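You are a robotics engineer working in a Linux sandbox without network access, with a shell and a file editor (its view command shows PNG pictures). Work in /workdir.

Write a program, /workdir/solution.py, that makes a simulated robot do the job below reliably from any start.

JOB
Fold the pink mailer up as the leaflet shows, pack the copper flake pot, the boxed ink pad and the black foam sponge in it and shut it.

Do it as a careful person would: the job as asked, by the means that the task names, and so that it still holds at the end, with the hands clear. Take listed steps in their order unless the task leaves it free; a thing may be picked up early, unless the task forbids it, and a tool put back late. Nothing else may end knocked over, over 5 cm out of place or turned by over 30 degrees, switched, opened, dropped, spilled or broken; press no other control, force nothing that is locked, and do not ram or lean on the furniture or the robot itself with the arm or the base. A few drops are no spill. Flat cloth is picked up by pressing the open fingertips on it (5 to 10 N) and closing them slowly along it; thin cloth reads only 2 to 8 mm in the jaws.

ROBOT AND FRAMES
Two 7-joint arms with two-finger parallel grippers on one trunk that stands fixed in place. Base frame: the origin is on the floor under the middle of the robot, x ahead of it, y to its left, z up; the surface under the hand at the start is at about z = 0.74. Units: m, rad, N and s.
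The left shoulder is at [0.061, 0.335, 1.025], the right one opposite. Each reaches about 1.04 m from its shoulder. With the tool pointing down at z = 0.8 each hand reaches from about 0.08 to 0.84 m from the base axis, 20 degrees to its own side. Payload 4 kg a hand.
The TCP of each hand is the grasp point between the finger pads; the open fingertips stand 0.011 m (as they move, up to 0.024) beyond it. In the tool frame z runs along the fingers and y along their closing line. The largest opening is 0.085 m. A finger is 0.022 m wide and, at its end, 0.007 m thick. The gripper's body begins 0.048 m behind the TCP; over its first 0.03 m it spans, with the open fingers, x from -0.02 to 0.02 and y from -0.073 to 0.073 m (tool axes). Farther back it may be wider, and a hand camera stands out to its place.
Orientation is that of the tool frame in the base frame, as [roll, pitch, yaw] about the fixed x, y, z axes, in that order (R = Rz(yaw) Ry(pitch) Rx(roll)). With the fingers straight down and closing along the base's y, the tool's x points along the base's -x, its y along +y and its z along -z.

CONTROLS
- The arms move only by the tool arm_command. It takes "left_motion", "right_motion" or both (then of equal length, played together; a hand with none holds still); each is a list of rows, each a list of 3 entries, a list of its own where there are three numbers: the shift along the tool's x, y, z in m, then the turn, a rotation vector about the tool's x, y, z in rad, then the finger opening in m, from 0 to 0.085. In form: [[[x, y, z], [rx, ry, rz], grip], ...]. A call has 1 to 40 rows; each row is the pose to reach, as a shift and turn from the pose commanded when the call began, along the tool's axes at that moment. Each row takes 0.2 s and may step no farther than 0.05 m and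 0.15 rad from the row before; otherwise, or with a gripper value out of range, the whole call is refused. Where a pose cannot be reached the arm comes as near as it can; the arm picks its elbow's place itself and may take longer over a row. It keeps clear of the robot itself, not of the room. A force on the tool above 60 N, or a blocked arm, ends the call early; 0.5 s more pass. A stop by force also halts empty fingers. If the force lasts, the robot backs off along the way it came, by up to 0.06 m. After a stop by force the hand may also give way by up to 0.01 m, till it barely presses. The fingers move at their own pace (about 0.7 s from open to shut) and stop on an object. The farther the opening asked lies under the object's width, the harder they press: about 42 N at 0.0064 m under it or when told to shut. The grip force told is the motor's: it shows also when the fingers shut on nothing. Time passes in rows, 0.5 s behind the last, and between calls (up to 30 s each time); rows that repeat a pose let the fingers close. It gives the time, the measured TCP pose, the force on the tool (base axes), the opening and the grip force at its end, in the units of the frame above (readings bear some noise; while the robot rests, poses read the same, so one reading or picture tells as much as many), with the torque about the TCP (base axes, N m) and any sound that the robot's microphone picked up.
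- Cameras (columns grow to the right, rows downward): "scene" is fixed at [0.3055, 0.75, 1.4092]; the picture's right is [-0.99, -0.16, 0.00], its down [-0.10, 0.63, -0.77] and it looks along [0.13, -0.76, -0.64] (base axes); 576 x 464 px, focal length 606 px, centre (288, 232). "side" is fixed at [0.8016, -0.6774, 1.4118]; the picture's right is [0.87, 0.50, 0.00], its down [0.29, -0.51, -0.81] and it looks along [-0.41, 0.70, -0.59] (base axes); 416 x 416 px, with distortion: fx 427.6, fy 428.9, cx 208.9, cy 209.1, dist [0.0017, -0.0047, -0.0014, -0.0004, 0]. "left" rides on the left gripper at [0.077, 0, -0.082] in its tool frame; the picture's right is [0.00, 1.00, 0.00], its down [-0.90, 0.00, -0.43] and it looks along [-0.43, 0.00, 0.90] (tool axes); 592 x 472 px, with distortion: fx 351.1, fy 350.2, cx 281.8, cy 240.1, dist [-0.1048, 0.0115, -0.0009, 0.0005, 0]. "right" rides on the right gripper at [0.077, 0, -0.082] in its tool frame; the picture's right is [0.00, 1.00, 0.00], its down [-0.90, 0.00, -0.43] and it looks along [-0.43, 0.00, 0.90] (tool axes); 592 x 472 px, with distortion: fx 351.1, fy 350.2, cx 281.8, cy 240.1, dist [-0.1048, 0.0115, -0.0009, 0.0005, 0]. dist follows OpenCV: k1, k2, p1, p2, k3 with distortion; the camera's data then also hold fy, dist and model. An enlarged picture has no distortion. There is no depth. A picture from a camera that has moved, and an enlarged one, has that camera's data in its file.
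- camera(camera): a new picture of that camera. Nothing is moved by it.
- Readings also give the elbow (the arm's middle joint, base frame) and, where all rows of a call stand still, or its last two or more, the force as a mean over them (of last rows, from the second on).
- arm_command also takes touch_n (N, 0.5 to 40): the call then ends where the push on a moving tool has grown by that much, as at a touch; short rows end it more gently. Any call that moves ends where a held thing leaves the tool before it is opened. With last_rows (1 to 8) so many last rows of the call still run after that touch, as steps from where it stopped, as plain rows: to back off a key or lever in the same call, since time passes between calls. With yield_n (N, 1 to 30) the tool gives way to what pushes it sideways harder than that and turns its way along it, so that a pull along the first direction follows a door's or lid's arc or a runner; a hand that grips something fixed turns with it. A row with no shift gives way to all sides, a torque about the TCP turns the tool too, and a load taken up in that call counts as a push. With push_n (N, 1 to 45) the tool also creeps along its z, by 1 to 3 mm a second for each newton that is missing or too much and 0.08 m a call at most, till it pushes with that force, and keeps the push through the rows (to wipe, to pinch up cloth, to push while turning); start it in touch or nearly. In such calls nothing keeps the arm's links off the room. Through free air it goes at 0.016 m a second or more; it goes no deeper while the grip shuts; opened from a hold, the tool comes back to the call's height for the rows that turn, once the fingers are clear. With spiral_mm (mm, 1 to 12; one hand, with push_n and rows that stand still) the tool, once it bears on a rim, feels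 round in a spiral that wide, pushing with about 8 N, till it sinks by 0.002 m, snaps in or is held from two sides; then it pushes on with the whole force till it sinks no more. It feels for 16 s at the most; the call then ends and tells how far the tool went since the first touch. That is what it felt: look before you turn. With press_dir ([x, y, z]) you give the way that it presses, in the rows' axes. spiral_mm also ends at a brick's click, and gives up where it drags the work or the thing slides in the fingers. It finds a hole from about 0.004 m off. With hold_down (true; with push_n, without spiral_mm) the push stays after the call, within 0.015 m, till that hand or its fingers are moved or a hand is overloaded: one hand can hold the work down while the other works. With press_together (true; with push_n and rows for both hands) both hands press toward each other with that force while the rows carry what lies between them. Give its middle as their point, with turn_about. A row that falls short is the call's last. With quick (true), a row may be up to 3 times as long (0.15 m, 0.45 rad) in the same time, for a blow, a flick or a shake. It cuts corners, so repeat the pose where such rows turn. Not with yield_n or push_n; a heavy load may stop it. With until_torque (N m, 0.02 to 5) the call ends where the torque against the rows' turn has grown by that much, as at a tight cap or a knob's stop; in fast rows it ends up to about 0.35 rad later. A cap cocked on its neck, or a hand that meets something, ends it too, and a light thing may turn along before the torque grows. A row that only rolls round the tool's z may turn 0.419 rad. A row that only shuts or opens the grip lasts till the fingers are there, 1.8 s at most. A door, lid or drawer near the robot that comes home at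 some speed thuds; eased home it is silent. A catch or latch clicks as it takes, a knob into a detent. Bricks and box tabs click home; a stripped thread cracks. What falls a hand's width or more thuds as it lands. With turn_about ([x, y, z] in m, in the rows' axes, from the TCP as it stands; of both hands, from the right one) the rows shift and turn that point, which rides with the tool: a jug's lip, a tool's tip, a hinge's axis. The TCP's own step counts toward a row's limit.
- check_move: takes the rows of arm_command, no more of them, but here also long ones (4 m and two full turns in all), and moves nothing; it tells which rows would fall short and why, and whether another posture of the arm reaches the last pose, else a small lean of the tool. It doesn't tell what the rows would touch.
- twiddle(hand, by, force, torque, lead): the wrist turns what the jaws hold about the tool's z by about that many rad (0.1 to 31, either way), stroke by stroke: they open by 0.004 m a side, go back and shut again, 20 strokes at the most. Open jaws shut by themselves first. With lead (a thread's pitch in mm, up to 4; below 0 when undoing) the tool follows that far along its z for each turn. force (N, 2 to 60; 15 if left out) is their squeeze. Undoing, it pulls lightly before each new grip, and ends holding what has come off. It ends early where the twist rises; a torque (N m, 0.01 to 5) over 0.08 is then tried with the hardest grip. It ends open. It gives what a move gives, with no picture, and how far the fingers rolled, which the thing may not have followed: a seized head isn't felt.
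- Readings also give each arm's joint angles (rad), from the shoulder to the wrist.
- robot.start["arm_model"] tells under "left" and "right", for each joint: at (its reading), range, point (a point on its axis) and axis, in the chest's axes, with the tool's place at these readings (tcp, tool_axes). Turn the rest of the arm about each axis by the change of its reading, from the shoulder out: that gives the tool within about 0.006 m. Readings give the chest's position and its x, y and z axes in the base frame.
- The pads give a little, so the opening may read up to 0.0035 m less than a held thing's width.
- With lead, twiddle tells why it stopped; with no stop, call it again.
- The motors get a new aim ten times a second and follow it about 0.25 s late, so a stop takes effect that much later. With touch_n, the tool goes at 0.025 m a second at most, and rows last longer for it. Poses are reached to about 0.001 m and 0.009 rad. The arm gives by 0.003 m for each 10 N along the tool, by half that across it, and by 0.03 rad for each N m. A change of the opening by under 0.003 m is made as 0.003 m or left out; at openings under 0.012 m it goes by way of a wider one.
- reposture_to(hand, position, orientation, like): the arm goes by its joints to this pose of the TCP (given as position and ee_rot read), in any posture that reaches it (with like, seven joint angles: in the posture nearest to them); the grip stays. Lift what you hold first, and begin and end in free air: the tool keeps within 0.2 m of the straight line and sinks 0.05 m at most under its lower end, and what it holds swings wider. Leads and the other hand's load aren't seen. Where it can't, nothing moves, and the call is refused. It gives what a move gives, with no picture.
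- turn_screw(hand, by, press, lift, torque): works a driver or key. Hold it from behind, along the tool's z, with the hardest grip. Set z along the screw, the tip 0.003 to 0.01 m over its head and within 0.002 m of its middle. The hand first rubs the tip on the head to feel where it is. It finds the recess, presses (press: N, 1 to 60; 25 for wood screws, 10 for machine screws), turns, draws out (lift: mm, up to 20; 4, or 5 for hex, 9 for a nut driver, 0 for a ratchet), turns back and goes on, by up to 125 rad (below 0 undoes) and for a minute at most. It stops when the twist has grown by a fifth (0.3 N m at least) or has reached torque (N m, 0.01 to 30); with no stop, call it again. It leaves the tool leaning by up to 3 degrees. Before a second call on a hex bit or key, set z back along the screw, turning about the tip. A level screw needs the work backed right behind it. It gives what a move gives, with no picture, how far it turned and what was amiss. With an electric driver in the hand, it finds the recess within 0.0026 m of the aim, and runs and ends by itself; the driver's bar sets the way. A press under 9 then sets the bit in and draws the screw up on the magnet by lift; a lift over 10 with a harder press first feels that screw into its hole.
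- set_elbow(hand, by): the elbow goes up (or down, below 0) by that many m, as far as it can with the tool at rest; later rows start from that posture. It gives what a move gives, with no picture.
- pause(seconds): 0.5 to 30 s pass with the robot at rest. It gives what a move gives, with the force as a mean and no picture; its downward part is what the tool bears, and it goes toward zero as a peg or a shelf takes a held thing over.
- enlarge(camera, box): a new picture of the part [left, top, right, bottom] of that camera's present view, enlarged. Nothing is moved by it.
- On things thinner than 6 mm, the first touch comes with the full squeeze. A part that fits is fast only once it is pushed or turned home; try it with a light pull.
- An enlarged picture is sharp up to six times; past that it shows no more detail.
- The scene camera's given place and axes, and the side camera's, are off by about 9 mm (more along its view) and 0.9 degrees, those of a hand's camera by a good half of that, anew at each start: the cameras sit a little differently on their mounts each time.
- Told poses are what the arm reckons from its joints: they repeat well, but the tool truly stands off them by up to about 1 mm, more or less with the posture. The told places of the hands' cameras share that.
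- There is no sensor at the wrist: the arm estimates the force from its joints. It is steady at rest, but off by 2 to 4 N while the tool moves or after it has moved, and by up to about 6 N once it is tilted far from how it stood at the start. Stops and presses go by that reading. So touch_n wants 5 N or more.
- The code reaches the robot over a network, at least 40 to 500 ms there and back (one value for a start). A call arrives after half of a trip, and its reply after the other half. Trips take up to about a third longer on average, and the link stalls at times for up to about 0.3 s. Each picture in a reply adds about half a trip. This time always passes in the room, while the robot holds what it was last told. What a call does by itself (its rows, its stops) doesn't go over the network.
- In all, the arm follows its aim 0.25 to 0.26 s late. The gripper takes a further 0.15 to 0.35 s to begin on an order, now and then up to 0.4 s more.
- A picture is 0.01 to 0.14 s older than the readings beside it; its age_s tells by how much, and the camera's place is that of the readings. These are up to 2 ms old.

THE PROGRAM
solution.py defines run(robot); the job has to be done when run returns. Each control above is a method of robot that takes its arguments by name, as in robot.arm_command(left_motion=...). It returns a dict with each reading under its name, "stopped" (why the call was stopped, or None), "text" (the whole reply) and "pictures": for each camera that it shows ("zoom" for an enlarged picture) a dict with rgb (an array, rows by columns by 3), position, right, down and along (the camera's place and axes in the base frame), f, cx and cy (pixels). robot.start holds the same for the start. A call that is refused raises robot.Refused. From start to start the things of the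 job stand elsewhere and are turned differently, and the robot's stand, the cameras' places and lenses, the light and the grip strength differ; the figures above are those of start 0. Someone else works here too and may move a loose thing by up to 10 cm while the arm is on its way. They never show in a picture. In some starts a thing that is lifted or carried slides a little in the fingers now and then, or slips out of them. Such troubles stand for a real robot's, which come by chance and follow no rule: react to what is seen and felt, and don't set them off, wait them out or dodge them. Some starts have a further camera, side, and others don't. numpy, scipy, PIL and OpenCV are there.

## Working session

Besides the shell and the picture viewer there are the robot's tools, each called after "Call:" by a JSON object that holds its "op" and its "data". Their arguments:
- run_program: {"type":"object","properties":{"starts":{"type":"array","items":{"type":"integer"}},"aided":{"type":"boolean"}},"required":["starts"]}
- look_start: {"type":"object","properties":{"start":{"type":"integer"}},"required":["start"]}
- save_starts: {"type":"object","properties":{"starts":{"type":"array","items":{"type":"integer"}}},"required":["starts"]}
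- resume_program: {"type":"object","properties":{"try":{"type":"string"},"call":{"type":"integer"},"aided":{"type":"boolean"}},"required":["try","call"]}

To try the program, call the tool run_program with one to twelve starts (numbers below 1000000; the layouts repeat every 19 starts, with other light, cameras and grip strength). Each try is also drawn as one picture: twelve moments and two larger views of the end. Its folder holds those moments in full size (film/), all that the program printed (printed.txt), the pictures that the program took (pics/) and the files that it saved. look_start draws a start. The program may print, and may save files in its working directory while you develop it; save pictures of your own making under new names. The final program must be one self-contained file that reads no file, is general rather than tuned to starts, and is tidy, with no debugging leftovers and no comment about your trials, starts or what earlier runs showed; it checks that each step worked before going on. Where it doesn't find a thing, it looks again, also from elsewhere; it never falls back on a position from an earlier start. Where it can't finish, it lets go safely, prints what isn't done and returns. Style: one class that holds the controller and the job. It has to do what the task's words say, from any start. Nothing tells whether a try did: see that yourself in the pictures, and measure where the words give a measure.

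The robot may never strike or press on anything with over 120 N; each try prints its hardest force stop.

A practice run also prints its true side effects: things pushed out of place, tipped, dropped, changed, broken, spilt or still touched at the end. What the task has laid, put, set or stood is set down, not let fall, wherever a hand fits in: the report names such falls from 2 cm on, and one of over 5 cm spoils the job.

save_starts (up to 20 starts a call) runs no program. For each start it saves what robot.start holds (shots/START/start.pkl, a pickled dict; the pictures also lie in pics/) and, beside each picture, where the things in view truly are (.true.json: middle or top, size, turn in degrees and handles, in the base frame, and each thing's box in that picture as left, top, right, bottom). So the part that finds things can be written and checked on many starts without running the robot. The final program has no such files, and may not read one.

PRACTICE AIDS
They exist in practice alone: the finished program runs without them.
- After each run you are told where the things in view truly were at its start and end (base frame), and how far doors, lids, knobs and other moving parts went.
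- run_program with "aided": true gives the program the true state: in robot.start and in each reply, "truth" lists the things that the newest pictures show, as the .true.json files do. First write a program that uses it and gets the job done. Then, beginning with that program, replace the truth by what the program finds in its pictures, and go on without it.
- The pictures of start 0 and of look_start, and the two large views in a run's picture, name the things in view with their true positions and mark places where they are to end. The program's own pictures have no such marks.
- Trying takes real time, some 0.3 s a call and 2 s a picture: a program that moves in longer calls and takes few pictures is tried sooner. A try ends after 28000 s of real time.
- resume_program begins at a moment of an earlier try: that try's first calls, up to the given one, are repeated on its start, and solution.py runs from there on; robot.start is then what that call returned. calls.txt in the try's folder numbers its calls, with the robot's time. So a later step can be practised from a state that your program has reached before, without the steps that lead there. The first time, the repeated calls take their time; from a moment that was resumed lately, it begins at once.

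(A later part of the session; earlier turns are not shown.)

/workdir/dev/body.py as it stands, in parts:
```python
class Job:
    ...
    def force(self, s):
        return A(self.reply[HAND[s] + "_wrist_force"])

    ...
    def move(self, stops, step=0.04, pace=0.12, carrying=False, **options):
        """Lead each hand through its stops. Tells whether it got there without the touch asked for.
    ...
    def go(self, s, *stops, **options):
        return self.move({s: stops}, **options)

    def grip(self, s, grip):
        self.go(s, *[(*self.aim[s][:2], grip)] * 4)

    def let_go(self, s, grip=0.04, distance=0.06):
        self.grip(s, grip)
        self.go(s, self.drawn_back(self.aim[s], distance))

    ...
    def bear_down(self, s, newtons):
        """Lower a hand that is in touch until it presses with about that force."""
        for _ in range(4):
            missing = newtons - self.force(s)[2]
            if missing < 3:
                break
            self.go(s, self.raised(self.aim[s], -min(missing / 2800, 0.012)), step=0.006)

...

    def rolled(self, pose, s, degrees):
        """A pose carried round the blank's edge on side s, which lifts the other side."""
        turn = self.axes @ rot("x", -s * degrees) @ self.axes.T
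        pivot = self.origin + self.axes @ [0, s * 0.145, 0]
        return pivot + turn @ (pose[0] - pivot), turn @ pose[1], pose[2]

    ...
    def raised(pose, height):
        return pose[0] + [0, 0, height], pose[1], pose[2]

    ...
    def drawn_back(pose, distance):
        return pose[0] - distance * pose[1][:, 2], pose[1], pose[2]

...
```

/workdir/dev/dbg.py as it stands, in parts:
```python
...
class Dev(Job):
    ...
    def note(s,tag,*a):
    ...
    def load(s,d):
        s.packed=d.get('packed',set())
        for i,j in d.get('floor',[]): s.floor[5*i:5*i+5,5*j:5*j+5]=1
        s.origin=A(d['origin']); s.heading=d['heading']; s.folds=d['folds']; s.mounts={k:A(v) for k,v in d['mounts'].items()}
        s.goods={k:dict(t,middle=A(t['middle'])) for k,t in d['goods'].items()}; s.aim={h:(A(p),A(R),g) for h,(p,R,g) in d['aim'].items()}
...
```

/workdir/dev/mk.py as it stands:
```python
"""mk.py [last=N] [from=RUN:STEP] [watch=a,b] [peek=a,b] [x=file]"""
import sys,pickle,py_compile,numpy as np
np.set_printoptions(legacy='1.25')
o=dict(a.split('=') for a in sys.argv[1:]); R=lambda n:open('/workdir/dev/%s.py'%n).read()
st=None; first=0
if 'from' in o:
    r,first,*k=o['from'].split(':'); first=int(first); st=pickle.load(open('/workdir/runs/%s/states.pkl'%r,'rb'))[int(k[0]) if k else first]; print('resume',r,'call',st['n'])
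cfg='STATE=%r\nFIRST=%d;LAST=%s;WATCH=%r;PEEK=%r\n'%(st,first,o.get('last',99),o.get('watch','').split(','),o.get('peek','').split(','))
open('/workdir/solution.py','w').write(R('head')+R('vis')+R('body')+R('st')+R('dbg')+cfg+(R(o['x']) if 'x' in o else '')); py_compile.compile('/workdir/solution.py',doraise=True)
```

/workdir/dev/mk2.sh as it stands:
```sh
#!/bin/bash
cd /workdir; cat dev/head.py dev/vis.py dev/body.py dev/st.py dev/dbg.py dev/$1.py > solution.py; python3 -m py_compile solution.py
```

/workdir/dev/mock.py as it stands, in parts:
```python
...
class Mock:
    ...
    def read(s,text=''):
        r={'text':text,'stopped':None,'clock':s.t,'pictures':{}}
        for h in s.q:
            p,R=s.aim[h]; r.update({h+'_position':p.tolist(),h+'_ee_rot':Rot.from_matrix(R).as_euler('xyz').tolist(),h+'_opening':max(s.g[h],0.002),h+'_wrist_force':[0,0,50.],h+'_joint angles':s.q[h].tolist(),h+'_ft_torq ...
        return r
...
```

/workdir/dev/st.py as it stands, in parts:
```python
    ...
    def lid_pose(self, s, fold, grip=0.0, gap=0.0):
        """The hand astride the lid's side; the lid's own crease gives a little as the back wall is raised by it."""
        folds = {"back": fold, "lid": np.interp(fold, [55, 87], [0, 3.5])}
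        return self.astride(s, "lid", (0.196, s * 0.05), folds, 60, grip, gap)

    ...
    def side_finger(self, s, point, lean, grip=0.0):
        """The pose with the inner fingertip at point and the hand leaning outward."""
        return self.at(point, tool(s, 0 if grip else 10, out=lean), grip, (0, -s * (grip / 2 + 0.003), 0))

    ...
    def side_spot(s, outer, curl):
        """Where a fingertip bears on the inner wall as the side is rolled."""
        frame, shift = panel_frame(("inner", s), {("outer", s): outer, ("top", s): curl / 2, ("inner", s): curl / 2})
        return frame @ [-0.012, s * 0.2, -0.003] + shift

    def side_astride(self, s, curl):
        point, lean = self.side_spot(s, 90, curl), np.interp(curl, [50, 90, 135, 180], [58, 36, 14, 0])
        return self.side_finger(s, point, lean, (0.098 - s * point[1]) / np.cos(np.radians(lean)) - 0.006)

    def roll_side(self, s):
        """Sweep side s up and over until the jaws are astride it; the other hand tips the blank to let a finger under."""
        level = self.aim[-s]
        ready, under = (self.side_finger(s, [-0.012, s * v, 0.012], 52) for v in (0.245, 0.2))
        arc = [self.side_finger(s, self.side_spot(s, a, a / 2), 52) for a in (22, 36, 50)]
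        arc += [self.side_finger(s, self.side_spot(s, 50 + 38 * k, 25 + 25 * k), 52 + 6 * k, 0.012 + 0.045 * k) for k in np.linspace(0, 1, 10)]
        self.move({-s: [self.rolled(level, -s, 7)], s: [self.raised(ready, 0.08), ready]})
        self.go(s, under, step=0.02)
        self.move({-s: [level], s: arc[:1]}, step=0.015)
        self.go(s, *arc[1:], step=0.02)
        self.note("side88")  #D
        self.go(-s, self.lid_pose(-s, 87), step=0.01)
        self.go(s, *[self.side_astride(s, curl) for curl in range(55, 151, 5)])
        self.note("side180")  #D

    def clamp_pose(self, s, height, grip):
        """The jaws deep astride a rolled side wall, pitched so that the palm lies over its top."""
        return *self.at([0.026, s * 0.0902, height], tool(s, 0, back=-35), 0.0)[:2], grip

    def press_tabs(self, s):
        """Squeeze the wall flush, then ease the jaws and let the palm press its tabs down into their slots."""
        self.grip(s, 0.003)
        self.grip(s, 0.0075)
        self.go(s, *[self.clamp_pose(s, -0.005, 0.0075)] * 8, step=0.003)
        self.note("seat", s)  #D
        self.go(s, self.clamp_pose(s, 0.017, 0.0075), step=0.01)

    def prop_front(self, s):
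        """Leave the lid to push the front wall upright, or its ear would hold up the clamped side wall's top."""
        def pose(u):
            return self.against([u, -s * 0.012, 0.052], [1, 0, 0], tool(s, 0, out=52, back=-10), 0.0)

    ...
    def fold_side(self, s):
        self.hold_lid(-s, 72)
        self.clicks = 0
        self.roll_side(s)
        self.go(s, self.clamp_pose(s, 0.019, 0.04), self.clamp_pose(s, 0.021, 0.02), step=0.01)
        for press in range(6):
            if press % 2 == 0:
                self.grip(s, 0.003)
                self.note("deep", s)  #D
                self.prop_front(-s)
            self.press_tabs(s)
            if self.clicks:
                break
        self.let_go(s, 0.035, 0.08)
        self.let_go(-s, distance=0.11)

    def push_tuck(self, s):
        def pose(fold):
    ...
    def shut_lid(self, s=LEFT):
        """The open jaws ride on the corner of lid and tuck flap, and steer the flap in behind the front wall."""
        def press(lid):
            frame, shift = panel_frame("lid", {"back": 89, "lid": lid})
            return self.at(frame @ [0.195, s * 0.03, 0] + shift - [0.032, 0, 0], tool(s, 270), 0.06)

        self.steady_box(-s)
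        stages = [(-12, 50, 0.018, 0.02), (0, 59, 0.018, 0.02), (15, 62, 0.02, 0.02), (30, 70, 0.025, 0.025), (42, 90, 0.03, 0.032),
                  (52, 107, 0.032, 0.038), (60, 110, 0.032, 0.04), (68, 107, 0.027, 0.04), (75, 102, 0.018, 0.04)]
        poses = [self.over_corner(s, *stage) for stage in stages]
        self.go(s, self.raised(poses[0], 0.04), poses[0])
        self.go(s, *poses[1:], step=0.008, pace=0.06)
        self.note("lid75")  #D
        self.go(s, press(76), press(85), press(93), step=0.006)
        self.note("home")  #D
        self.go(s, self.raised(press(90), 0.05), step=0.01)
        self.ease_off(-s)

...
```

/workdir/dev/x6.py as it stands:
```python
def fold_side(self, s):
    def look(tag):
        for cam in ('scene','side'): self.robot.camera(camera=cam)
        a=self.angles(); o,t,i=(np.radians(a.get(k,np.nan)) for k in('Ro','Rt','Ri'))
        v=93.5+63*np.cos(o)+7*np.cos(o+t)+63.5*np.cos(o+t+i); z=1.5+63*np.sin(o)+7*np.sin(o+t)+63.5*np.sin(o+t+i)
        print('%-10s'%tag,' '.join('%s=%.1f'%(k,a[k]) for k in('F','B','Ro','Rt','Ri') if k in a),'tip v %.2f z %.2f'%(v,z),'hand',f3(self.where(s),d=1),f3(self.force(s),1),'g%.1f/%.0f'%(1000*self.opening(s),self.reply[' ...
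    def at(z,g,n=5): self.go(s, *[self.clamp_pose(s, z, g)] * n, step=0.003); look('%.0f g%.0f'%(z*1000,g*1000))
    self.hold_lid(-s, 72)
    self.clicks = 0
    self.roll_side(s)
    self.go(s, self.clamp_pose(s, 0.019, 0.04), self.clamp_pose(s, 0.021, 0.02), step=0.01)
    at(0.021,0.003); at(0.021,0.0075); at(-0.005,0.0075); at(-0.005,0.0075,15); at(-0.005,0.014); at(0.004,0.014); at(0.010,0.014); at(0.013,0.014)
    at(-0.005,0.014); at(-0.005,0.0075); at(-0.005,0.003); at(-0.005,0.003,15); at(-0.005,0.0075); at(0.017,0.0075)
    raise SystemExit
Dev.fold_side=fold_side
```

```bash
cd /workdir && for r in 045_start8 049_start8 050_start8 051_start8 053_start8 054_start8 055_start8; do echo == $r; grep -E "seat|click|deep|prop|side wall|Rt=|Lt=" runs/$r/printed.txt | sed -E 's/ (Lbe|Lfe|Rbe|Rfe|Lw|Rw)=-?[0-9]+//g' | cut -c1-150 | head -28; done
```

```text
== 045_start8
  #4  B=86 F=84 Li=107 Lo=90 Lt=73 Rt=76 lid=4 ([0.485, 0.003, 0.742], 0.0, 0)
   >> 5 heard: click, click
  #7  B=86 F=84 Li=100 Lo=90 Lt=81 Rt=76 lid=5 ([0.485, 0.002, 0.742], 0.0, 0)
  #10  B=86 F=86 Li=99 Lo=90 Lt=82 Rt=76 lid=4 ([0.486, 0.002, 0.742], 0.0, 0)
  #13  B=87 F=87 Li=98 Lo=90 Lt=82 Rt=76 lid=4 ([0.486, 0.001, 0.742], 0.0, 1)
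  #17 rel B=87 F=87 Li=99 Lo=90 Lt=80 Rt=76 lid=4 ([0.486, 0.001, 0.742], 0.0, 0)
  #21  B=87 F=87 Li=99 Lo=90 Lt=81 Rt=76 lid=4 ([0.485, 0.003, 0.742], 0.0, 0)
  #24  B=87 F=87 Li=99 Lo=90 Lt=81 Rt=76 lid=4 ([0.486, 0.002, 0.742], 0.0, 0)
  #27  B=87 F=87 Li=99 Lo=90 Lt=82 Rt=76 lid=3 ([0.486, 0.002, 0.742], 0.0, 0)
  #30  B=87 F=87 Li=98 Lo=90 Lt=82 Rt=76 lid=3 ([0.486, 0.002, 0.742], 0.0, 1)
  #34 rel B=87 F=87 Li=98 Lo=90 Lt=81 Rt=76 lid=3 ([0.486, 0.001, 0.742], 0.0, 0)
  #37 rel B=87 F=88 Li=98 Lo=90 Lt=81 Rt=76 lid=3 ([0.487, 0.001, 0.742], 0.0, 0)
== 049_start8
  #200 side180 B=85 F=82 Ri=103 Ro=90 Rt=71 lid=5 ('[-3 0 1]', 0, 0)
   deep #201 r[20 -90 21] e[0 -0 -0] F[-2 3 2] g14.9
  #203 deep B=87 F=82 Ri=107 Ro=90 Rt=68 lid=4 ('[3 -2 1]', 2, 0)
   deep #204 r[20 -90 20] e[-0 -0 -1] F[-3 0 1] g9.6
  #206 deep B=88 F=82 Ri=111 Ro=90 Rt=69 lid=3 ('[4 -1 2]', 1, 0)
   seat #207 r[20 -90 20] e[-0 -0 5] F[-6 -1 11] g9.6
  #210 seat B=89 F=82 Ri=111 Ro=90 Rt=69 lid=2 ('[5 -1 2]', 1, 0)
   seat #211 r[20 -90 20] e[0 -0 9] F[-7 -3 17] g9.6
  #214 seat B=89 F=82 Ri=111 Ro=90 Rt=69 lid=2 ('[5 -1 2]', 1, 0)
   seat #215 r[20 -90 20] e[0 -0 13] F[-9 -4 25] g9.6
  #218 seat B=89 F=82 Ri=111 Ro=90 Rt=69 lid=2 ('[5 -1 2]', 1, 0)
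   deep #219 r[20 -90 21] e[0 -0 -0] F[-2 2 0] g15.1
  #221 deep B=89 F=82 Ri=108 Ro=90 Rt=67 ('[4 -2 2]', 1, 0)
   deep #222 r[20 -90 21] e[-0 -0 -0] F[-4 1 0] g9.1
  #224 deep B=89 F=82 Ri=112 Ro=90 Rt=68 ('[4 -1 2]', 0, 0)
   seat #225 r[21 -90 20] e[0 -0 5] F[-5 -0 11] g9.1
  #228 seat B=89 F=82 Ri=112 Ro=90 Rt=68 lid=2 ('[4 -1 1]', 1, 0)
   seat #229 r[21 -90 20] e[0 -0 9] F[-6 -1 18] g9.1
  #232 seat B=89 F=82 Ri=112 Ro=90 Rt=68 ('[4 -1 1]', 1, 0)
   seat #233 r[21 -90 20] e[0 -0 13] F[-8 -2 25] g9.1
  #236 seat B=90 F=82 Ri=112 Ro=90 Rt=68 ('[4 -1 2]', 1, 0)
   deep #237 r[20 -91 21] e[0 -1 -0] F[-2 1 1] g15.1
  #239 deep B=89 F=82 Ri=110 Ro=90 Rt=67 ('[4 -1 2]', 0, 0)
   deep #240 r[20 -91 20] e[-0 -1 -1] F[-2 1 1] g9.1
  #242 deep B=89 F=82 Ri=113 Ro=90 Rt=67 ('[4 -1 2]', 0, 0)
   seat #243 r[20 -90 20] e[0 -0 5] F[-6 -1 12] g9.1
  #246 seat B=89 F=82 Ri=113 Ro=90 Rt=67 ('[4 -1 1]', 0, 0)
   seat #247 r[20 -90 20] e[0 -0 9] F[-7 -1 19] g9.1
== 050_start8
  #200 side180 B=85 F=82 Ri=103 Ro=90 Rt=71 lid=5 ('[-3 0 1]', 0, 0)
   deep #202 l[49 72 145] e[-0 -0 1] F[1 0 6] g3.1 r[-12 -91 14] e[-0 -0 0] F[-2 0 2] g9.1
  #204 deep B=88 F=82 Ri=111 Ro=90 Rt=69 lid=6 ('[-3 -1 2]', 0, 0)
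  #211 front B=88 F=91 Ri=110 Ro=90 Rt=70 ('[2 -2 4]', -1, 1)
   seat #213 r[-11 -90 17] e[1 1 3] F[1 -1 5] g9.6
  #215 seat B=88 F=91 Ri=110 Ro=90 Rt=70 ('[-2 -1 3]', 0, 1)
   seat #216 r[-11 -91 19] e[1 1 5] F[-2 -1 7] g12.0
  #218 seat B=88 F=91 Ri=108 Ro=90 Rt=72 ('[-2 -1 4]', 0, 2)
   seat #219 r[-10 -92 20] e[2 1 6] F[-1 -2 9] g14.4
  #221 seat B=88 F=91 Ri=107 Ro=90 Rt=73 ('[-1 -1 5]', 0, 2)
   seat #222 r[-10 -93 21] e[2 1 7] F[1 -1 10] g17.3
  #224 seat B=88 F=91 Ri=106 Ro=90 Rt=75 ('[-1 -1 5]', 0, 2)
ABORT the side wall's tabs did not click
  #227 abort B=88 F=91 Ri=105 Ro=90 Rt=75 ('[-1 -1 5]', 0, 2)
  #229 abort B=88 F=91 Ri=105 Ro=90 Rt=75 ('[-1 -1 5]', 0, 2)
== 051_start8
  #200 side180 B=85 F=82 Ri=103 Ro=90 Rt=71 lid=5 ('[-3 0 1]', 0, 0)
  #205 front B=89 F=82 Ri=105 Ro=90 Rt=70 lid=4 ('[2 -2 2]', 1, 0)
   deep #206 l[55 72 146] e[0 0 0] F[2 0 3] g3.1 r[21 -91 16] e[-0 -1 0] F[-2 1 3] g9.6
  #208 deep B=89 F=82 Ri=111 Ro=90 Rt=69 lid=3 ('[3 -1 2]', 1, 0)
  #215 front B=82 F=91 Ri=111 Ro=90 Rt=69 ('[4 -1 2]', 0, 1)
   seat #218 r[21 -90 15] e[-0 -0 5] F[-4 -0 14] g9.6
  #220 seat B=82 F=88 Ri=109 Ro=90 Rt=71 ('[3 0 2]', 0, 0)
   >> 222 heard: click, click
   seat #222 r[21 -90 14] e[0 0 10] F[-6 -2 24] g9.6
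  #224 seat B=87 F=87 Ri=99 Ro=90 Rt=82 ('[3 0 2]', 0, 0)
   locate #230 met 0.95 at[491 -3] 0 err[-1.0 0.2] 0.2 F=91? B=87?/89/90 Ro=90 Rt=80 Ri=100/98
  #243 side180 F=88 Li=64 Lo=89 Lt=97 Rt=81 lid=2 ('[1 1 1]', -1, 0)
  #248 front F=88 Li=84 Lo=90 Lt=82 Rt=81 lid=3 ('[18 -1 2]', -4, 0)
   deep #249 l[17 87 33] e[-0 2 1] F[-2 2 4] g10.3 r[62 -77 145] e[1 -1 0] F[4 -1 2] g3.1
  #251 deep F=88 Li=108 Lo=90 Lt=72 Rt=81 lid=4 ('[19 -3 1]', -4, 0)
  #258 front B=91 F=88 Li=107 Lo=90 Lt=73 Ri=98 Rt=81 ('[24 -5 3]', -1, 1)
   seat #261 l[17 85 33] e[0 -0 5] F[-1 0 14] g9.6
  #263 seat B=91 F=88 Li=104 Lo=90 Lt=77 Rt=81 ('[24 -5 2]', -1, 1)
   >> 264 heard: click, click
   seat #267 l[19 85 24] e[2 -1 7] F[0 -0 18] g9.6
  #269 seat B=91 F=89 Li=100 Lo=90 Lt=80 Rt=81 ('[25 -5 2]', -1, 1)
   locate #275 met 0.98 at[517 -4] -0 err[0.5 0.2] -0.3 B=91? Lo=90 Lt=80 Li=100/90
  #291 abort F=90 Li=99 Lo=90 Lt=81 Ri=98 Ro=90 Rt=81 ('[-1 -0 1]', 0, 0)
  #293 abort F=90 Li=99 Lo=90 Lt=81 Ri=98 Ro=90 Rt=81 ('[-1 -0 1]', 0, 0)
== 053_start8
  #200 side180 B=86 F=82 Ri=68 Ro=88 Rt=78 lid=4 ('[-2 0 1]', 0, 0)
   deep #201 r[14 -90 21] e[-0 0 0] F[-2 2 2] g40.3
  #203 deep B=90 F=82 Ri=85 Ro=89 Rt=76 lid=3 ('[4 -2 2]', 2, 0)
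   deep #204 r[14 -91 21] e[-0 -1 -0] F[-3 1 0] g9.6
  #206 deep B=91 F=82 Ri=111 Ro=90 Rt=69 lid=2 ('[5 -1 2]', 1, 0)
   seat #207 r[17 -90 15] e[2 -0 10] F[-5 -1 20] g9.6
  #209 seat B=91 F=83 Ri=108 Ro=90 Rt=73 lid=2 ('[5 -1 2]', 1, 0)
   seat #210 r[17 -90 14] e[2 0 14] F[-6 -2 27] g10.1
  #212 seat B=91 F=87 Ri=99 Ro=90 Rt=81 lid=2 ('[5 0 2]', 1, 0)
   seat #213 r[17 -90 13] e[2 0 18] F[-8 -4 36] g10.1
  #215 seat B=91 F=88 Ri=91 Ro=90 Rt=89 lid=2 ('[6 0 2]', 1, 0)
   seat #222 r[15 -90 13] e[0 0 8] F[-3 -3 17] g9.6
  #224 seat B=91 F=90 Ri=91 Ro=90 Rt=90 ('[5 -1 1]', 0, 0)
   seat #225 r[15 -90 13] e[0 0 13] F[-6 -5 28] g9.6
  #227 seat B=91 F=90 Ri=91 Ro=90 Rt=90 ('[5 -1 1]', 0, 0)
   seat #228 r[15 -90 12] e[0 0 17] F[-6 -5 35] g9.6
  #230 seat B=91 F=90 Ri=89 Ro=90 Rt=91 ('[5 0 1]', 0, 0)
   locate #236 met 0.96 at[494 -1] 0 err[-0.6 0.3] 0.2 F=93? B=91?/89/90 Ro=89 Rt=80/90 Ri=100/89
  #240 abort Ri=89 Ro=90 Rt=90 ('[1 -0 1]', 0, 0)
  #242 abort Ri=89 Ro=90 Rt=90 ('[1 -0 1]', 0, 0)
== 054_start8
   deep #199 r[14 -91 20] e[-1 -0 -1] F[-4 -0 -1] g9.6
  #201 deep B=87 F=82 Ri=111 Ro=90 Rt=69 lid=4 ('[3 -1 2]', 1, 0)
   seat #202 r[16 -90 14] e[1 0 19] F[-11 -4 36] g10.1
  #204 seat B=88 F=83 Ri=97 Ro=90 Rt=83 lid=2 ('[3 -1 1]', 1, 0)
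   seat #211 r[16 -89 13] e[1 1 18] F[-6 -3 33] g9.6
  #213 seat B=88 F=90 Ri=90 Ro=90 Rt=90 ('[5 0 2]', 0, 0)
   locate #219 met 0.94 at[493 -1] -0 err[-0.5 0.2] -0.0 F=93? B=88?/89/90 Ro=90 Rt=88/90 Ri=92/90
   deep #231 l[15 90 23] e[-0 -0 2] F[0 1 8] g9.6
  #233 deep F=90 Li=110 Lo=90 Lt=71 Rt=90 ('[7 0 2]', -2, 0)
   >> 234 heard: click, click
   seat #234 l[17 89 14] e[2 -1 18] F[-6 7 37] g9.6
  #236 seat F=90 Li=92 Lo=90 Lt=89 Rt=90 ('[7 0 2]', -2, 0)
   locate #244 met 0.98 at[497 1] -1 err[0.7 0.6] 0.4/90 Lo=90 Lt=88 Li=92
  #255 picked Li=90 Lo=90 Lt=89 Ri=90 Ro=90 Rt=90 ('[-1 -1 1]', 0, 0)
  #261 set B=91 F=90 Li=90 Lo=90 Lt=89 Ri=90 Ro=90 Rt=90 ('[-1 -1 1]', 0, 0)
  #274 picked F=90 Li=90 Lo=90 Lt=89 Ri=90 Ro=90 Rt=90 ('[-1 -1 1]', 0, 0)
  #280 set B=91 F=90 Li=90 Lo=90 Lt=89 Ri=90 Ro=90 Rt=90 ('[-1 -1 1]', 0, 0)
  #293 abort Li=90 Lo=90 Lt=89 Ri=90 Ro=90 Rt=90 ('[-1 -1 1]', 0, 0)
  #295 abort Li=90 Lo=90 Lt=89 Ri=90 Ro=90 Rt=90 ('[-1 -1 1]', 0, 0)
== 055_start8
10 roll the right side wall #188 t=461
   seat #200 r[17 -90 15] e[2 -0 19] F[-10 -5 37] g10.1
   >> 201 heard: click, click
   locate #208 met 0.95 at[492 -0] 0 err[-0.7 0.8] 0.5 F=91? B=88?/90/90 Ro=90 Rt=89/79 Ri=91/100
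11 roll the left side wall #209 t=521
   >> 221 heard: click, click
   seat #221 l[17 89 14] e[1 -1 18] F[-6 3 37] g9.6
   locate #229 met 0.99 at[497 0] -1 err[-0.1 0.4] 0.5 Lo=90 Lt=89 Li=91/90 Rt=89/79 Ri=91/100
   locate #244 met 0.99 at[497 1] -1 err[0.1 0.5] 0.3/90 Rt=89/79 Ri=91/100
   locate #262 met 0.99 at[497 0] -1 err[0.1 0.5] 0.4 Rt=89/79 Ri=91/100
   locate #281 met 0.99 at[497 1] -1 err[-0.1 0.5] 0.4/90 Rt=88/79 Ri=91/100
  #288 again Li=91 Lo=90 Lt=88 Ri=100 Ro=90 Rt=79 ('[0 -1 1]', 0, 0)
   locate #306 met 0.99 at[497 0] -1 err[-0.0 0.5] 0.4/90/90 Rt=88/79 Ri=91/100
  #326 wing B=90 Lt=88 Ri=100 Ro=90 Rt=79 tuck=59 ('[4 2 2]', 0, 0)
   locate #332 met 0.95 at[493 -0] -0 err[-0.8 -0.0] -0.1 lid=-1 tuck=57/59/90 Rt=88/79 Ri=91/100/100
  #344 wing Li=91 Lo=90 Lt=88 Ri=100 Ro=90 Rt=79 tuck=59 ('[-0 1 2]', 1, 1)
   locate #351 met 0.98 at[492 2] 1 err[-0.9 -0.4] 0.2/100/90 Rt=88/79 Ri=91/100
  #361 lid75 F=90 Lt=88 Ri=100 Ro=90 Rt=79 lid=70 tuck=110 ('[1 0 1]', 1, 0)
  #365 home F=89 Lt=88 Ri=100 Ro=90 Rt=79 lid=89 tuck=90 ('[-0 0 1]', 1, 0)
   locate #372 met 1.00 at[491 2] 2 err[-1.1 0.2] -0.5 lid=89 tuck=89/90/100 Rt=88/79 Ri=91/100/100
```

```bash
cd /workdir && for r in 057_start10 057_start12 057_start15 057_start3 057_start14 057_start7 059_start7; do echo == $r; grep -E "seat|click|deep|prop|side wall|Rt=|Lt=" runs/$r/printed.txt | sed -E 's/ (Lbe|Lfe|Rbe|Rfe|Lw|Rw)=-?[0-9\/]+//g' | cut -c1-130 | head -16; done
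```

```text
== 057_start10
10 roll the right side wall #217 t=460
   seat #229 r[16 -90 13] e[1 0 18] F[-9 -8 36] g10.4
   >> 236 heard: click, click
   seat #236 r[16 -90 12] e[1 1 17] F[-6 -5 31] g9.7
   locate #242 met 0.95 at[496 -1] 1 err[0.1 -1.1] -0.4 F=91? B=88? Ro=90 Rt=89 Ri=91
11 roll the left side wall #243 t=533
   seat #255 l[17 90 14] e[2 -0 19] F[-6 4 39] g10.8
   >> 262 heard: click, click
   seat #262 l[16 89 12] e[1 -1 17] F[-5 3 33] g9.7
   locate #268 met 0.99 at[499 0] -0 err[0.4 0.5] -0.2 Lo=89 Lt=89/91 Li=91/88
== 057_start12
10 roll the right side wall #224 t=519
   seat #236 r[15 -91 15] e[1 -0 20] F[-9 -8 36] g11.0
   >> 243 heard: click, click
   seat #245 r[17 -88 12] e[2 2 18] F[-8 -4 37] g9.5
   locate #251 met 0.94 at[496 -1] 1 err[0.0 0.3] -0.4 F=91? B=87? Ro=90 Rt=89/92 Ri=91/87
11 roll the left side wall #252 t=601
   seat #264 l[16 90 15] e[1 -0 20] F[-7 6 41] g10.6
   >> 271 heard: click, click
   seat #271 l[15 90 12] e[0 -1 17] F[-8 6 36] g9.5
   locate #277 met 0.97 at[500 -0] -1 err[2.0 -0.2] -0.3 Lo=90 Lt=89/92 Li=91/87
   locate #334 met 0.98 at[500 -0] -1 err[1.8 -0.4] -0.2 Lt=88/92
   locate #357 met 0.97 at[494 -0] 0 err[0.3 -0.2] 0.1 tuck=55/59 Lt=88/92
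   locate #373 met 0.97 at[494 1] 0 err[-0.1 -0.0] 0.4 tuck=55/59 Lt=88/92
   locate #388 met 1.00 at[494 2] 1 err[-0.2 -0.4] -0.3 lid=90? tuck=89? Lt=87/92 Rt=88/92
== 057_start15
10 roll the right side wall #222 t=441
   seat #234 r[15 -89 15] e[0 1 20] F[-8 -6 47] g12.4
   seat #241 r[18 -88 13] e[3 2 18] F[-3 -4 36] g10.0
   locate #247 met 0.86 at[504 -1] 0 err[-0.4 0.2] -0.6 F=86? B=82? Ro=45/90 Rt=45/73 Ri=46/106
  #251 again Ri=106 Ro=90 Rt=73 ('[0 -0 1]', 1, 0)
   seat #263 r[15 -89 15] e[1 1 20] F[-8 -7 43] g12.1
   seat #270 r[17 -89 13] e[2 1 18] F[-2 -4 40] g10.0
   >> 271 heard: click, click
   locate #276 met 0.95 at[503 -0] 1 err[-0.2 -0.3] 0.0 F=90? B=86? Ro=92/90 Rt=89/79 Ri=91/101
11 roll the left side wall #277 t=588
   >> 289 heard: click, click
   seat #289 l[16 91 12] e[1 1 17] F[-6 5 34] g10.0
   locate #297 met 0.98 at[498 -0] -1 err[0.8 -0.0] 0.3 B=90? Lo=90 Lt=89/92 Li=91/87 Rt=89/79 Ri=91/101
   locate #314 met 0.99 at[498 0] -1 err[0.6 0.1] 0.4 lid=4/0 Rt=88/79 Ri=91/101
   locate #334 met 0.99 at[497 0] -1 err[0.4 0.1] 0.4 lid=5/0 Rt=88/79 Ri=91/101
   locate #354 met 0.99 at[497 -0] -1 err[0.4 -0.0] 0.4 lid=6/0 Rt=88/79 Ri=91/101
== 057_start3
10 roll the right side wall #219 t=468
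   seat #231 r[17 -87 17] e[2 2 22] F[-7 -7 38] g21.3
   seat #238 r[16 -89 14] e[1 1 19] F[-6 -7 37] g9.6
   locate #244 met 0.86 at[492 -1] 0 err[-0.4 -1.2] -0.6 F=86? B=85? Ro=90 Rt=89/70 Ri=91/109
11 roll the left side wall #245 t=538
   seat #257 l[16 91 16] e[1 0 21] F[-7 8 46] g13.5
   seat #264 l[16 89 13] e[1 -2 18] F[-7 5 41] g9.9
   >> 265 heard: click, click
   locate #270 met 0.75 at[493 -1] -2 err[-0.3 -1.5] -0.6 F=90? B=89? Lo=90 Lt=89/79 Li=91/100 Ro=93/49 Rt=89/38 Ri=91/71
   locate #287 met 0.77 at[493 -1] -2 err[-0.3 -1.5] -0.6 Lt=89/79 Li=91/100 Ro=99/49 Rt=89/38 Ri=91/71
   locate #307 met 0.79 at[493 -2] -1 err[-0.3 -1.8] -0.5 Lt=88/79 Li=91/100 Rt=89/38 Ri=91/70
   locate #327 met 0.82 at[493 -1] -2 err[-0.3 -1.5] -0.5 Lt=88/79 Li=91/100 Rt=89/38 Ri=91/70
   locate #350 met 0.82 at[487 1] -2 err[0.4 -1.8] 0.1 tuck=54/58 Lt=88/79 Ro=95/42 Rt=89/38 Ri=91/70
   locate #365 met 0.79 at[487 3] -1 err[1.0 -1.8] -0.6 tuck=54/58 Lt=88/79 Li=91/100 Ro=92? Rt=89/40 Ri=91/72
   locate #381 met 0.85 at[473 20] 17 err[-2.1 -1.8] -0.3 lid=37/34 tuck=59 Lt=88/79 Li=91/100 Rt=89/42 Ri=91/75-25
  #385 again Li=100 Lo=90 Lt=79 Ri=75 Ro=40 Rt=42 lid=34 tuck=58 ('[3 1 1]', 0, 0)
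== 057_start14
10 roll the right side wall #235 t=516
   seat #247 r[15 -88 15] e[1 2 20] F[-5 -4 45] g14.7
   seat #254 r[17 -89 13] e[2 1 18] F[-4 -3 38] g9.6
   locate #260 met 0.84 at[499 -0] 1 err[0.9 0.7] 0.2 F=86? B=84? Ro=91 Rt=89/72 Ri=91/107
11 roll the left side wall #261 t=585
   seat #273 l[15 91 7] e[0 0 12] F[-5 2 25] g8.3
   seat #280 l[15 90 7] e[-0 -0 12] F[-7 3 26] g8.3
   locate #286 met 0.23 at[414 -131] 54 err[-11.0 -19.0] -7.7 F=93/77 B=85/55 lid=-0/29 Ro=91/41 Rt=89/37 Ri=91/66
  #297 abort B=55 F=77 Ri=66 Ro=41 Rt=37 lid=29 ('[-65 -112 2]', 62, 0)
Stopped: the mailer was not recognised. Not done: roll the left side wall; pack the copper flake pot; pack the black foam sponge; 
== 057_start7
10 roll the right side wall #212 t=417
   seat #224 r[15 -90 14] e[0 -0 19] F[-7 -6 40] g12.4
   seat #231 r[17 -89 13] e[2 1 18] F[-4 -2 35] g10.0
   locate #237 met 0.16 at[409 -23] 14 err[6.3 3.3] 2.2 F=92/77 Ro=-0/50 Rt=0/36 Ri=1/71
   locate #240 met 0.23 at[412 -18] 14 err[9.2 8.3] 1.6 F=97/77 Ro=-0/50 Rt=0/36 Ri=1/71
   locate #243 met 0.18 at[426 -112] 12 err[23.0 -85.8] 0.4 F=92/77 B=89? Ro=90/50 Rt=89/36 Ri=91/71
  #246 abort F=77 Ri=71 Ro=50 Rt=36 ('[-87 -26 52]', 12, 63)
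  #248 abort F=77 Ri=71 Ro=50 Rt=36 ('[-87 -26 52]', 12, 63)
Stopped: the mailer was not recognised. Not done: roll the right side wall; roll the left side wall; pack the copper flake pot; pa
== 059_start7
10 roll the right side wall #212 t=417
  #227 rolled B=86 F=76 Ri=91 Ro=90 Rt=52 lid=5 ('[-2 -2 2]', 0, 0)
   deep #228 l[60 49 141] e[0 -1 1] F[2 -3 2] g3.2 r[13 -88 23] e[-1 2 3] F[-2 6 3] g40.4
  #231 deep B=90 F=77 Ri=107 Ro=89 Rt=47 ('[7 -5 2]', 2, 0)
  #235 light B=91 F=78 Ri=124 Ro=90 Rt=52 ('[8 -3 2]', 1, 0)
  #239 firm B=91 F=79 Ri=123 Ro=90 Rt=56 ('[8 -2 2]', 1, 0)
  #244 lid free B=91 F=80 Ri=122 Ro=90 Rt=57 ('[11 -2 2]', 0, 0)
  #247 ready B=91 F=81 Ri=121 Ro=90 Rt=59 ('[11 -2 2]', 0, 0)
   propped #248 l[-66 -12 53] e[-0 -0 -0] F[-1 0 -0] g0.0 r[15 -91 21] e[1 -1 -0] F[0 3 -0] g9.2
  #251 propped B=91 F=81 Ri=120 Ro=90 Rt=59 ('[12 -2 2]', -1, 0)
  #255 press B=82 F=82 Ri=115 Ro=90 Rt=65 ('[12 -2 2]', 0, 0)
  #259 up B=82 F=82 Ri=115 Ro=90 Rt=65 ('[11 -2 3]', 0, 0)
  #262 off B=82 F=82 Ri=115 Ro=90 Rt=65 ('[11 -2 3]', 1, 1)
  #267 free B=80 F=80 Lo=2 Ri=106 Ro=89 Rt=50 ('[-34 -16 44]', -3, 13)
```

```bash
cd /workdir && python3 - <<'E'
s=open('dev/x6.py').read()
i=s.index("    at(0.021,0.003)"); j=s.index("    raise SystemExit")
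s=s[:i]+"    at(0.021,0.003); at(0.021,0.0075); at(-0.005,0.0075,10); at(-0.009,0.0075,10); at(-0.012,0.0075,10); at(-0.014,0.0075,10); at(-0.014,0.0075,20); at(-0.014,0.011,10); at(-0.014,0.003,10); at(0.017,0.0075)\n"+s[j:]
open('dev/x6.py','w').write(s)
E
python3 dev/mk.py from=057_start7:10 x=x6
```

```text
resume 057_start7 call 212
```

Call:
{"op": "resume_program", "data": {"try": "057_start7", "call": 212, "aided": true}}

```text
start 7: the program ran to its end; ended at 482 s after 41 calls; force stops 0; side effects: order box lid is still touched; order box left dust is still touched; order box right side is still touched; order box right roll is still touched; order box right inner is still touched; picture: runs/062_start7/film.png
truly, at the start (base frame, m): pink mailer middle [0.531, -0.001, 0.741], turned 111.0 degrees; copper flake pot middle [0.393, 0.274, 0.756], turned -165.0 degrees; pink mailer inside top [0.528, -0.002, 0.743], turned 111.0 degrees; boxed ink pad middle [0.404, -0.306, 0.751], turned -76.0 degrees; black foam sponge middle [0.489, -0.265, 0.749]; pink mailer right inner wall middle [0.463, 0.181, 0.741], turned to 0.0 degrees (shut 90.0, open 0.0); pink mailer right wall top middle [0.475, 0.149, 0.741], turned to 0.0 degrees (shut 90.0, open 0.0); pink mailer right outer wall middle [0.487, 0.116, 0.741], turned to -0.0 degrees (shut 90.0, open 0.0); pink mailer right front ear middle [0.572, 0.137, 0.741], turned to -0.0 degrees (shut 90.0, open 0.0); pink mailer right back ear middle [0.41, 0.076, 0.741], turned to 0.0 degrees (shut 90.0, open 0.0); pink mailer front wall middle [0.613, 0.03, 0.741], turned to 0.0 degrees (shut 90.0, open 0.0); pink mailer left lid wing middle [0.405, -0.161, 0.741], turned to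 0.0 degrees (shut 90.0, open 0.0); pink mailer left back ear middle [0.491, -0.139, 0.741], turned to 0.0 degrees (shut 90.0, open 0.0); pink mailer left inner wall middle [0.6, -0.182, 0.741], turned to 0.0 degrees (shut 90.0, open 0.0); pink mailer left wall top middle [0.588, -0.15, 0.741], turned to 0.0 degrees (shut 90.0, open 0.0); pink mailer back wall middle [0.449, -0.032, 0.741], turned to -0.0 degrees (shut 90.0, open 0.0)
truly, at the end (base frame, m): pink mailer middle [0.495, -0.002, 0.744], turned -90.0 degrees; copper flake pot middle [0.38, 0.417, 0.756], turned -165.0 degrees; pink mailer inside top [0.499, -0.002, 0.746], turned -90.0 degrees; boxed ink pad middle [0.38, -0.422, 0.751], turned -76.0 degrees; black foam sponge middle [0.5, -0.443, 0.749]; pink mailer right inner wall middle [0.495, -0.089, 0.777], turned to 86.3 degrees (shut 90.0, open 0.0); pink mailer right outer wall middle [0.495, -0.096, 0.777], turned to 89.6 degrees (shut 90.0, open 0.0); pink mailer right back ear middle [0.526, -0.092, 0.775], turned to 89.5 degrees (shut 90.0, open 0.0); pink mailer right wall top middle [0.494, -0.092, 0.808], turned to 94.1 degrees (shut 90.0, open 0.0); pink mailer right front ear middle [0.462, -0.092, 0.776], turned to 89.5 degrees (shut 90.0, open 0.0); pink mailer left lid wing middle [0.55, 0.104, 0.862], turned to -0.2 degrees (shut 90.0, open 0.0); pink mailer lid middle [0.55, -0.001, 0.863], turned to -0.3 degrees (shut 90.0, open 0.0); pink mailer tuck flap middle [0.549, 0.0, 0.945], turned to 0.0 degrees (shut 90.0, open 0.0); pink mailer right lid wing middle [0.55, -0.106, 0.864], turned to -1.4 degrees (shut 90.0, open 0.0); pink mailer back wall middle [0.551, -0.002, 0.776], turned to 90.4 degrees (shut 90.0, open 0.0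); pink mailer front wall middle [0.437, -0.002, 0.775], turned to 87.8 degrees (shut 90.0, open 0.0)
truly, parts that move: pink mailer right inner wall turns from 90 (shut) to 0 (open) degrees: 0 at the start, 0 to 123.1 on the way, 86.3 at the end; pink mailer right wall top turns from 90 (shut) to 0 (open) degrees: 0 at the start, 0 to 94.9 on the way, 94.1 at the end; pink mailer right outer wall turns from 90 (shut) to 0 (open) degrees: -0 at the start, -0 to 94.5 on the way, 89.6 at the end; pink mailer right front ear turns from 90 (shut) to 0 (open) degrees: -0 at the start, -0 to 109.7 on the way, 89.5 at the end; pink mailer right back ear turns from 90 (shut) to 0 (open) degrees: 0 at the start, 0 to 120.6 on the way, 89.5 at the end; pink mailer front wall turns from 90 (shut) to 0 (open) degrees: 0 at the start, 0 to 87.8 on the way, 87.8 at the end; pink mailer left lid wing turns from 90 (shut) to 0 (open) degrees: 0 at the start, -2.1 to 0.4 on the way, -0.2 at the end; pink mailer left back ear turns from 90 (shut) to 0 (open) degrees: 0 at the start, 0 to 87.8 on the way, 87.7 at the end
10 roll the right side wall #212 t=417
21 g3      F=78.4 B=91.3 Ro=90.5 Rt=55.8 Ri=123.0 tip v 86.35 z 4.89 hand [24.0 -91.0 20.5] [-4 3 -0] g9.6/25
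21 g8      F=79.3 B=91.3 Ro=90.4 Rt=55.3 Ri=122.2 tip v 84.95 z 4.99 hand [24.4 -90.8 20.4] [-2 4 -0] g10.8/11
-5 g8      F=81.0 B=91.3 Ro=90.4 Rt=59.2 Ri=119.7 tip v 86.25 z 4.55 hand [26.4 -90.6 14.6] [-10 -1 39] g10.4/10
-9 g8      F=82.1 B=91.3 Ro=90.0 Rt=68.5 Ri=111.3 tip v 86.77 z 3.57 hand [26.2 -90.4 13.3] [-10 -2 44] g10.0/12
-12 g8     F=82.7 B=91.2 Ro=89.9 Rt=76.1 Ri=103.8 tip v 86.60 z 2.69 hand [26.7 -89.8 12.2] [-9 -3 49] g10.4/12
   >> 239 heard: click, click
-14 g8     F=83.8 B=91.2 Ro=89.6 Rt=87.7 Ri=92.7 tip v 86.95 z 1.33 hand [27.3 -89.6 11.2] [-9 -3 49] g10.0/10
-14 g8     F=87.7 B=91.2 Ro=89.6 Rt=94.9 Ri=85.5 tip v 86.96 z 0.45 hand [28.1 -89.2 10.3] [-7 -2 47] g10.4/10
-14 g11    F=87.8 B=90.7 Ro=89.5 Rt=93.7 Ri=85.6 tip v 85.73 z 0.62 hand [24.6 -91.2 11.0] [1 5 3] g11.2/0
-14 g3     F=87.8 B=90.6 Ro=89.8 Rt=93.5 Ri=86.9 tip v 86.95 z 0.60 hand [24.7 -91.3 10.8] [-1 3 0] g9.2/24
17 g8      F=87.8 B=90.4 Ro=89.6 Rt=94.1 Ri=86.3 tip v 86.95 z 0.55 hand [25.9 -91.6 15.2] [1 -1 -5] g9.6/6
```

```bash
cd /workdir
cp dev/st.py dev/st_061.py && python3 - <<'E'
s=open('dev/st.py').read()
i=s.index("    def roll_side(self, s):"); j=s.index("    def clamp_pose(")
s=s[:i]+'''    def sweep_side(self, s):
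        """Sweep the flat side s up and over until the jaws are astride it; the other hand tips the blank to let a finger under."""
        level = self.aim[-s]
        ready, under = (self.side_finger(s, [-0.012, s * v, 0.012], 52) for v in (0.245, 0.2))
        arc = [self.side_finger(s, self.side_spot(s, a, a / 2), 52) for a in (22, 36, 50)]
        arc += [self.side_finger(s, self.side_spot(s, 50 + 38 * k, 25 + 25 * k), 52 + 6 * k, 0.012 + 0.045 * k) for k in np.linspace(0, 1, 10)]
        self.move({-s: [self.rolled(level, -s, 7)], s: [self.raised(ready, 0.08), ready]})
        self.go(s, under, step=0.02)
        self.move({-s: [level], s: arc[:1]}, step=0.015)
        self.go(s, *arc[1:], step=0.02)

    def catch_side(self, s, curl):
        """Get the jaws astride a side that is already curled, and stand it up."""
        pose, slack = self.side_astride(s, curl), np.clip(90 - self.folds["outer", s], 0, 42)
        arc = [self.rolled((*pose[:2], pose[2] + 0.012 * k), s, slack * k, 0.0935) for k in np.linspace(1, 0, 5)]
        ready = self.drawn_back(arc[0], 0.06)
        self.go(s, self.raised(ready, 0.06), ready)
        self.go(s, *arc, step=0.02)

    def roll_side(self, s):
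        curl = min(self.folds["top", s] + self.folds["inner", s] - 15, 145)
        if curl < 45:
            self.sweep_side(s)
        else:
            self.catch_side(s, curl)
        self.note("side88")  #D
        self.go(-s, self.lid_pose(-s, 87), step=0.01)
        self.go(s, *[self.side_astride(s, curl) for curl in np.linspace(max(curl, 55), 150, 20)])
        self.note("side180")  #D

'''+s[j:]
i=s.index("        self.go(s, *[self.clamp_pose(s, -0.005, 0.0075)] * 8"); j=s.index("        self.go(s, self.clamp_pose(s, 0.017")
s=s[:i]+'''        self.go(s, self.clamp_pose(s, 0.005, 0.0075), step=0.003)
        for newtons in (28, 36, 44, 50, 55, 55, 55, 55):
            latched = self.clicks
            self.bear_down(s, newtons)
            self.go(s, *[self.aim[s]] * 8)
            if latched:
                break
        self.note("seat", s)  #D
'''+s[j:]
i=s.index("        for press in range(6):"); j=s.index("        self.let_go(s, 0.035, 0.08)")
s=s[:i]+'''        self.press_tabs(s)
        for _ in range(2):
            if not self.clicks:
                self.grip(s, 0.003)
                self.prop_front(-s)
                self.press_tabs(s)
'''+s[j:]
s=s.replace("[u, -s * 0.012, 0.052]","[u, -s * 0.03, 0.052]")
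i=s.index("        stages = [(-12"); j=s.index("        poses = [self.over_corner")
s=s[:i]+'''        stages = [(-12, 50, 0.018, 0.02), (0, 59, 0.018, 0.02), (15, 62, 0.02, 0.02), (30, 72, 0.026, 0.025), (40, 92, 0.032, 0.032),
                  (47, 110, 0.034, 0.038), (52, 118, 0.034, 0.04), (63, 118, 0.034, 0.04), (69, 110, 0.027, 0.04), (75, 102, 0.018, 0.04)]
'''+s[j:]
open('dev/st.py','w').write(s)
b=open('dev/body.py').read()
b=b.replace('''    def rolled(self, pose, s, degrees):
        """A pose carried round the blank's edge on side s, which lifts the other side."""''','''    def rolled(self, pose, s, degrees, v=0.145):
        """A pose tipped toward side s, round a line on the table that far from the mailer's middle."""''').replace("[0, s * 0.145, 0]","[0, s * v, 0]")
b=b.replace("missing = newtons - self.force(s)[2]","missing = newtons - np.linalg.norm(self.force(s))")
open('dev/body.py','w').write(b)
E
python3 - <<'E'
import pickle
for r in ('057_start7','057_start3','060_start7'):
    P,F,M=pickle.load(open('/workdir/runs/%s/pics.pkl'%r,'rb')); print(r,len(P),[f[0] for f in F]); 
print(P[-1][:2],P[-1][2].keys(),list(P[-1][3])[:30])
E
```

```text
057_start7 47 [80, 101, 110, 121, 136, 161, 173, 185, 198, 211, 237, 240, 243]
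057_start3 74 [80, 93, 102, 112, 127, 152, 164, 176, 189, 202, 218, 244, 270, 287, 307, 327, 350, 365, 381, 399, 416, 433]
060_start7 8 [299, 337, 374, 386]
(386, 'right') dict_keys(['position', 'right', 'down', 'along', 'f', 'cx', 'cy', 'fy', 'dist', 'model', 'age_s', 'rgb']) ['pink mailer', 'copper flake pot', 'pink mailer inside', 'boxed ink pad', 'black foam sponge', 'pink mailer right lid wing', 'pink mailer tuck flap', 'pink mailer right inner wall', 'pink mailer lid', 'pink mailer right wall top', 'pink mailer right back ear', 'pink mailer left lid wing', 'pink mailer right outer wall', 'pink mailer right front ear', 'pink mailer left front ear', 'pink mailer left inner wall']
```

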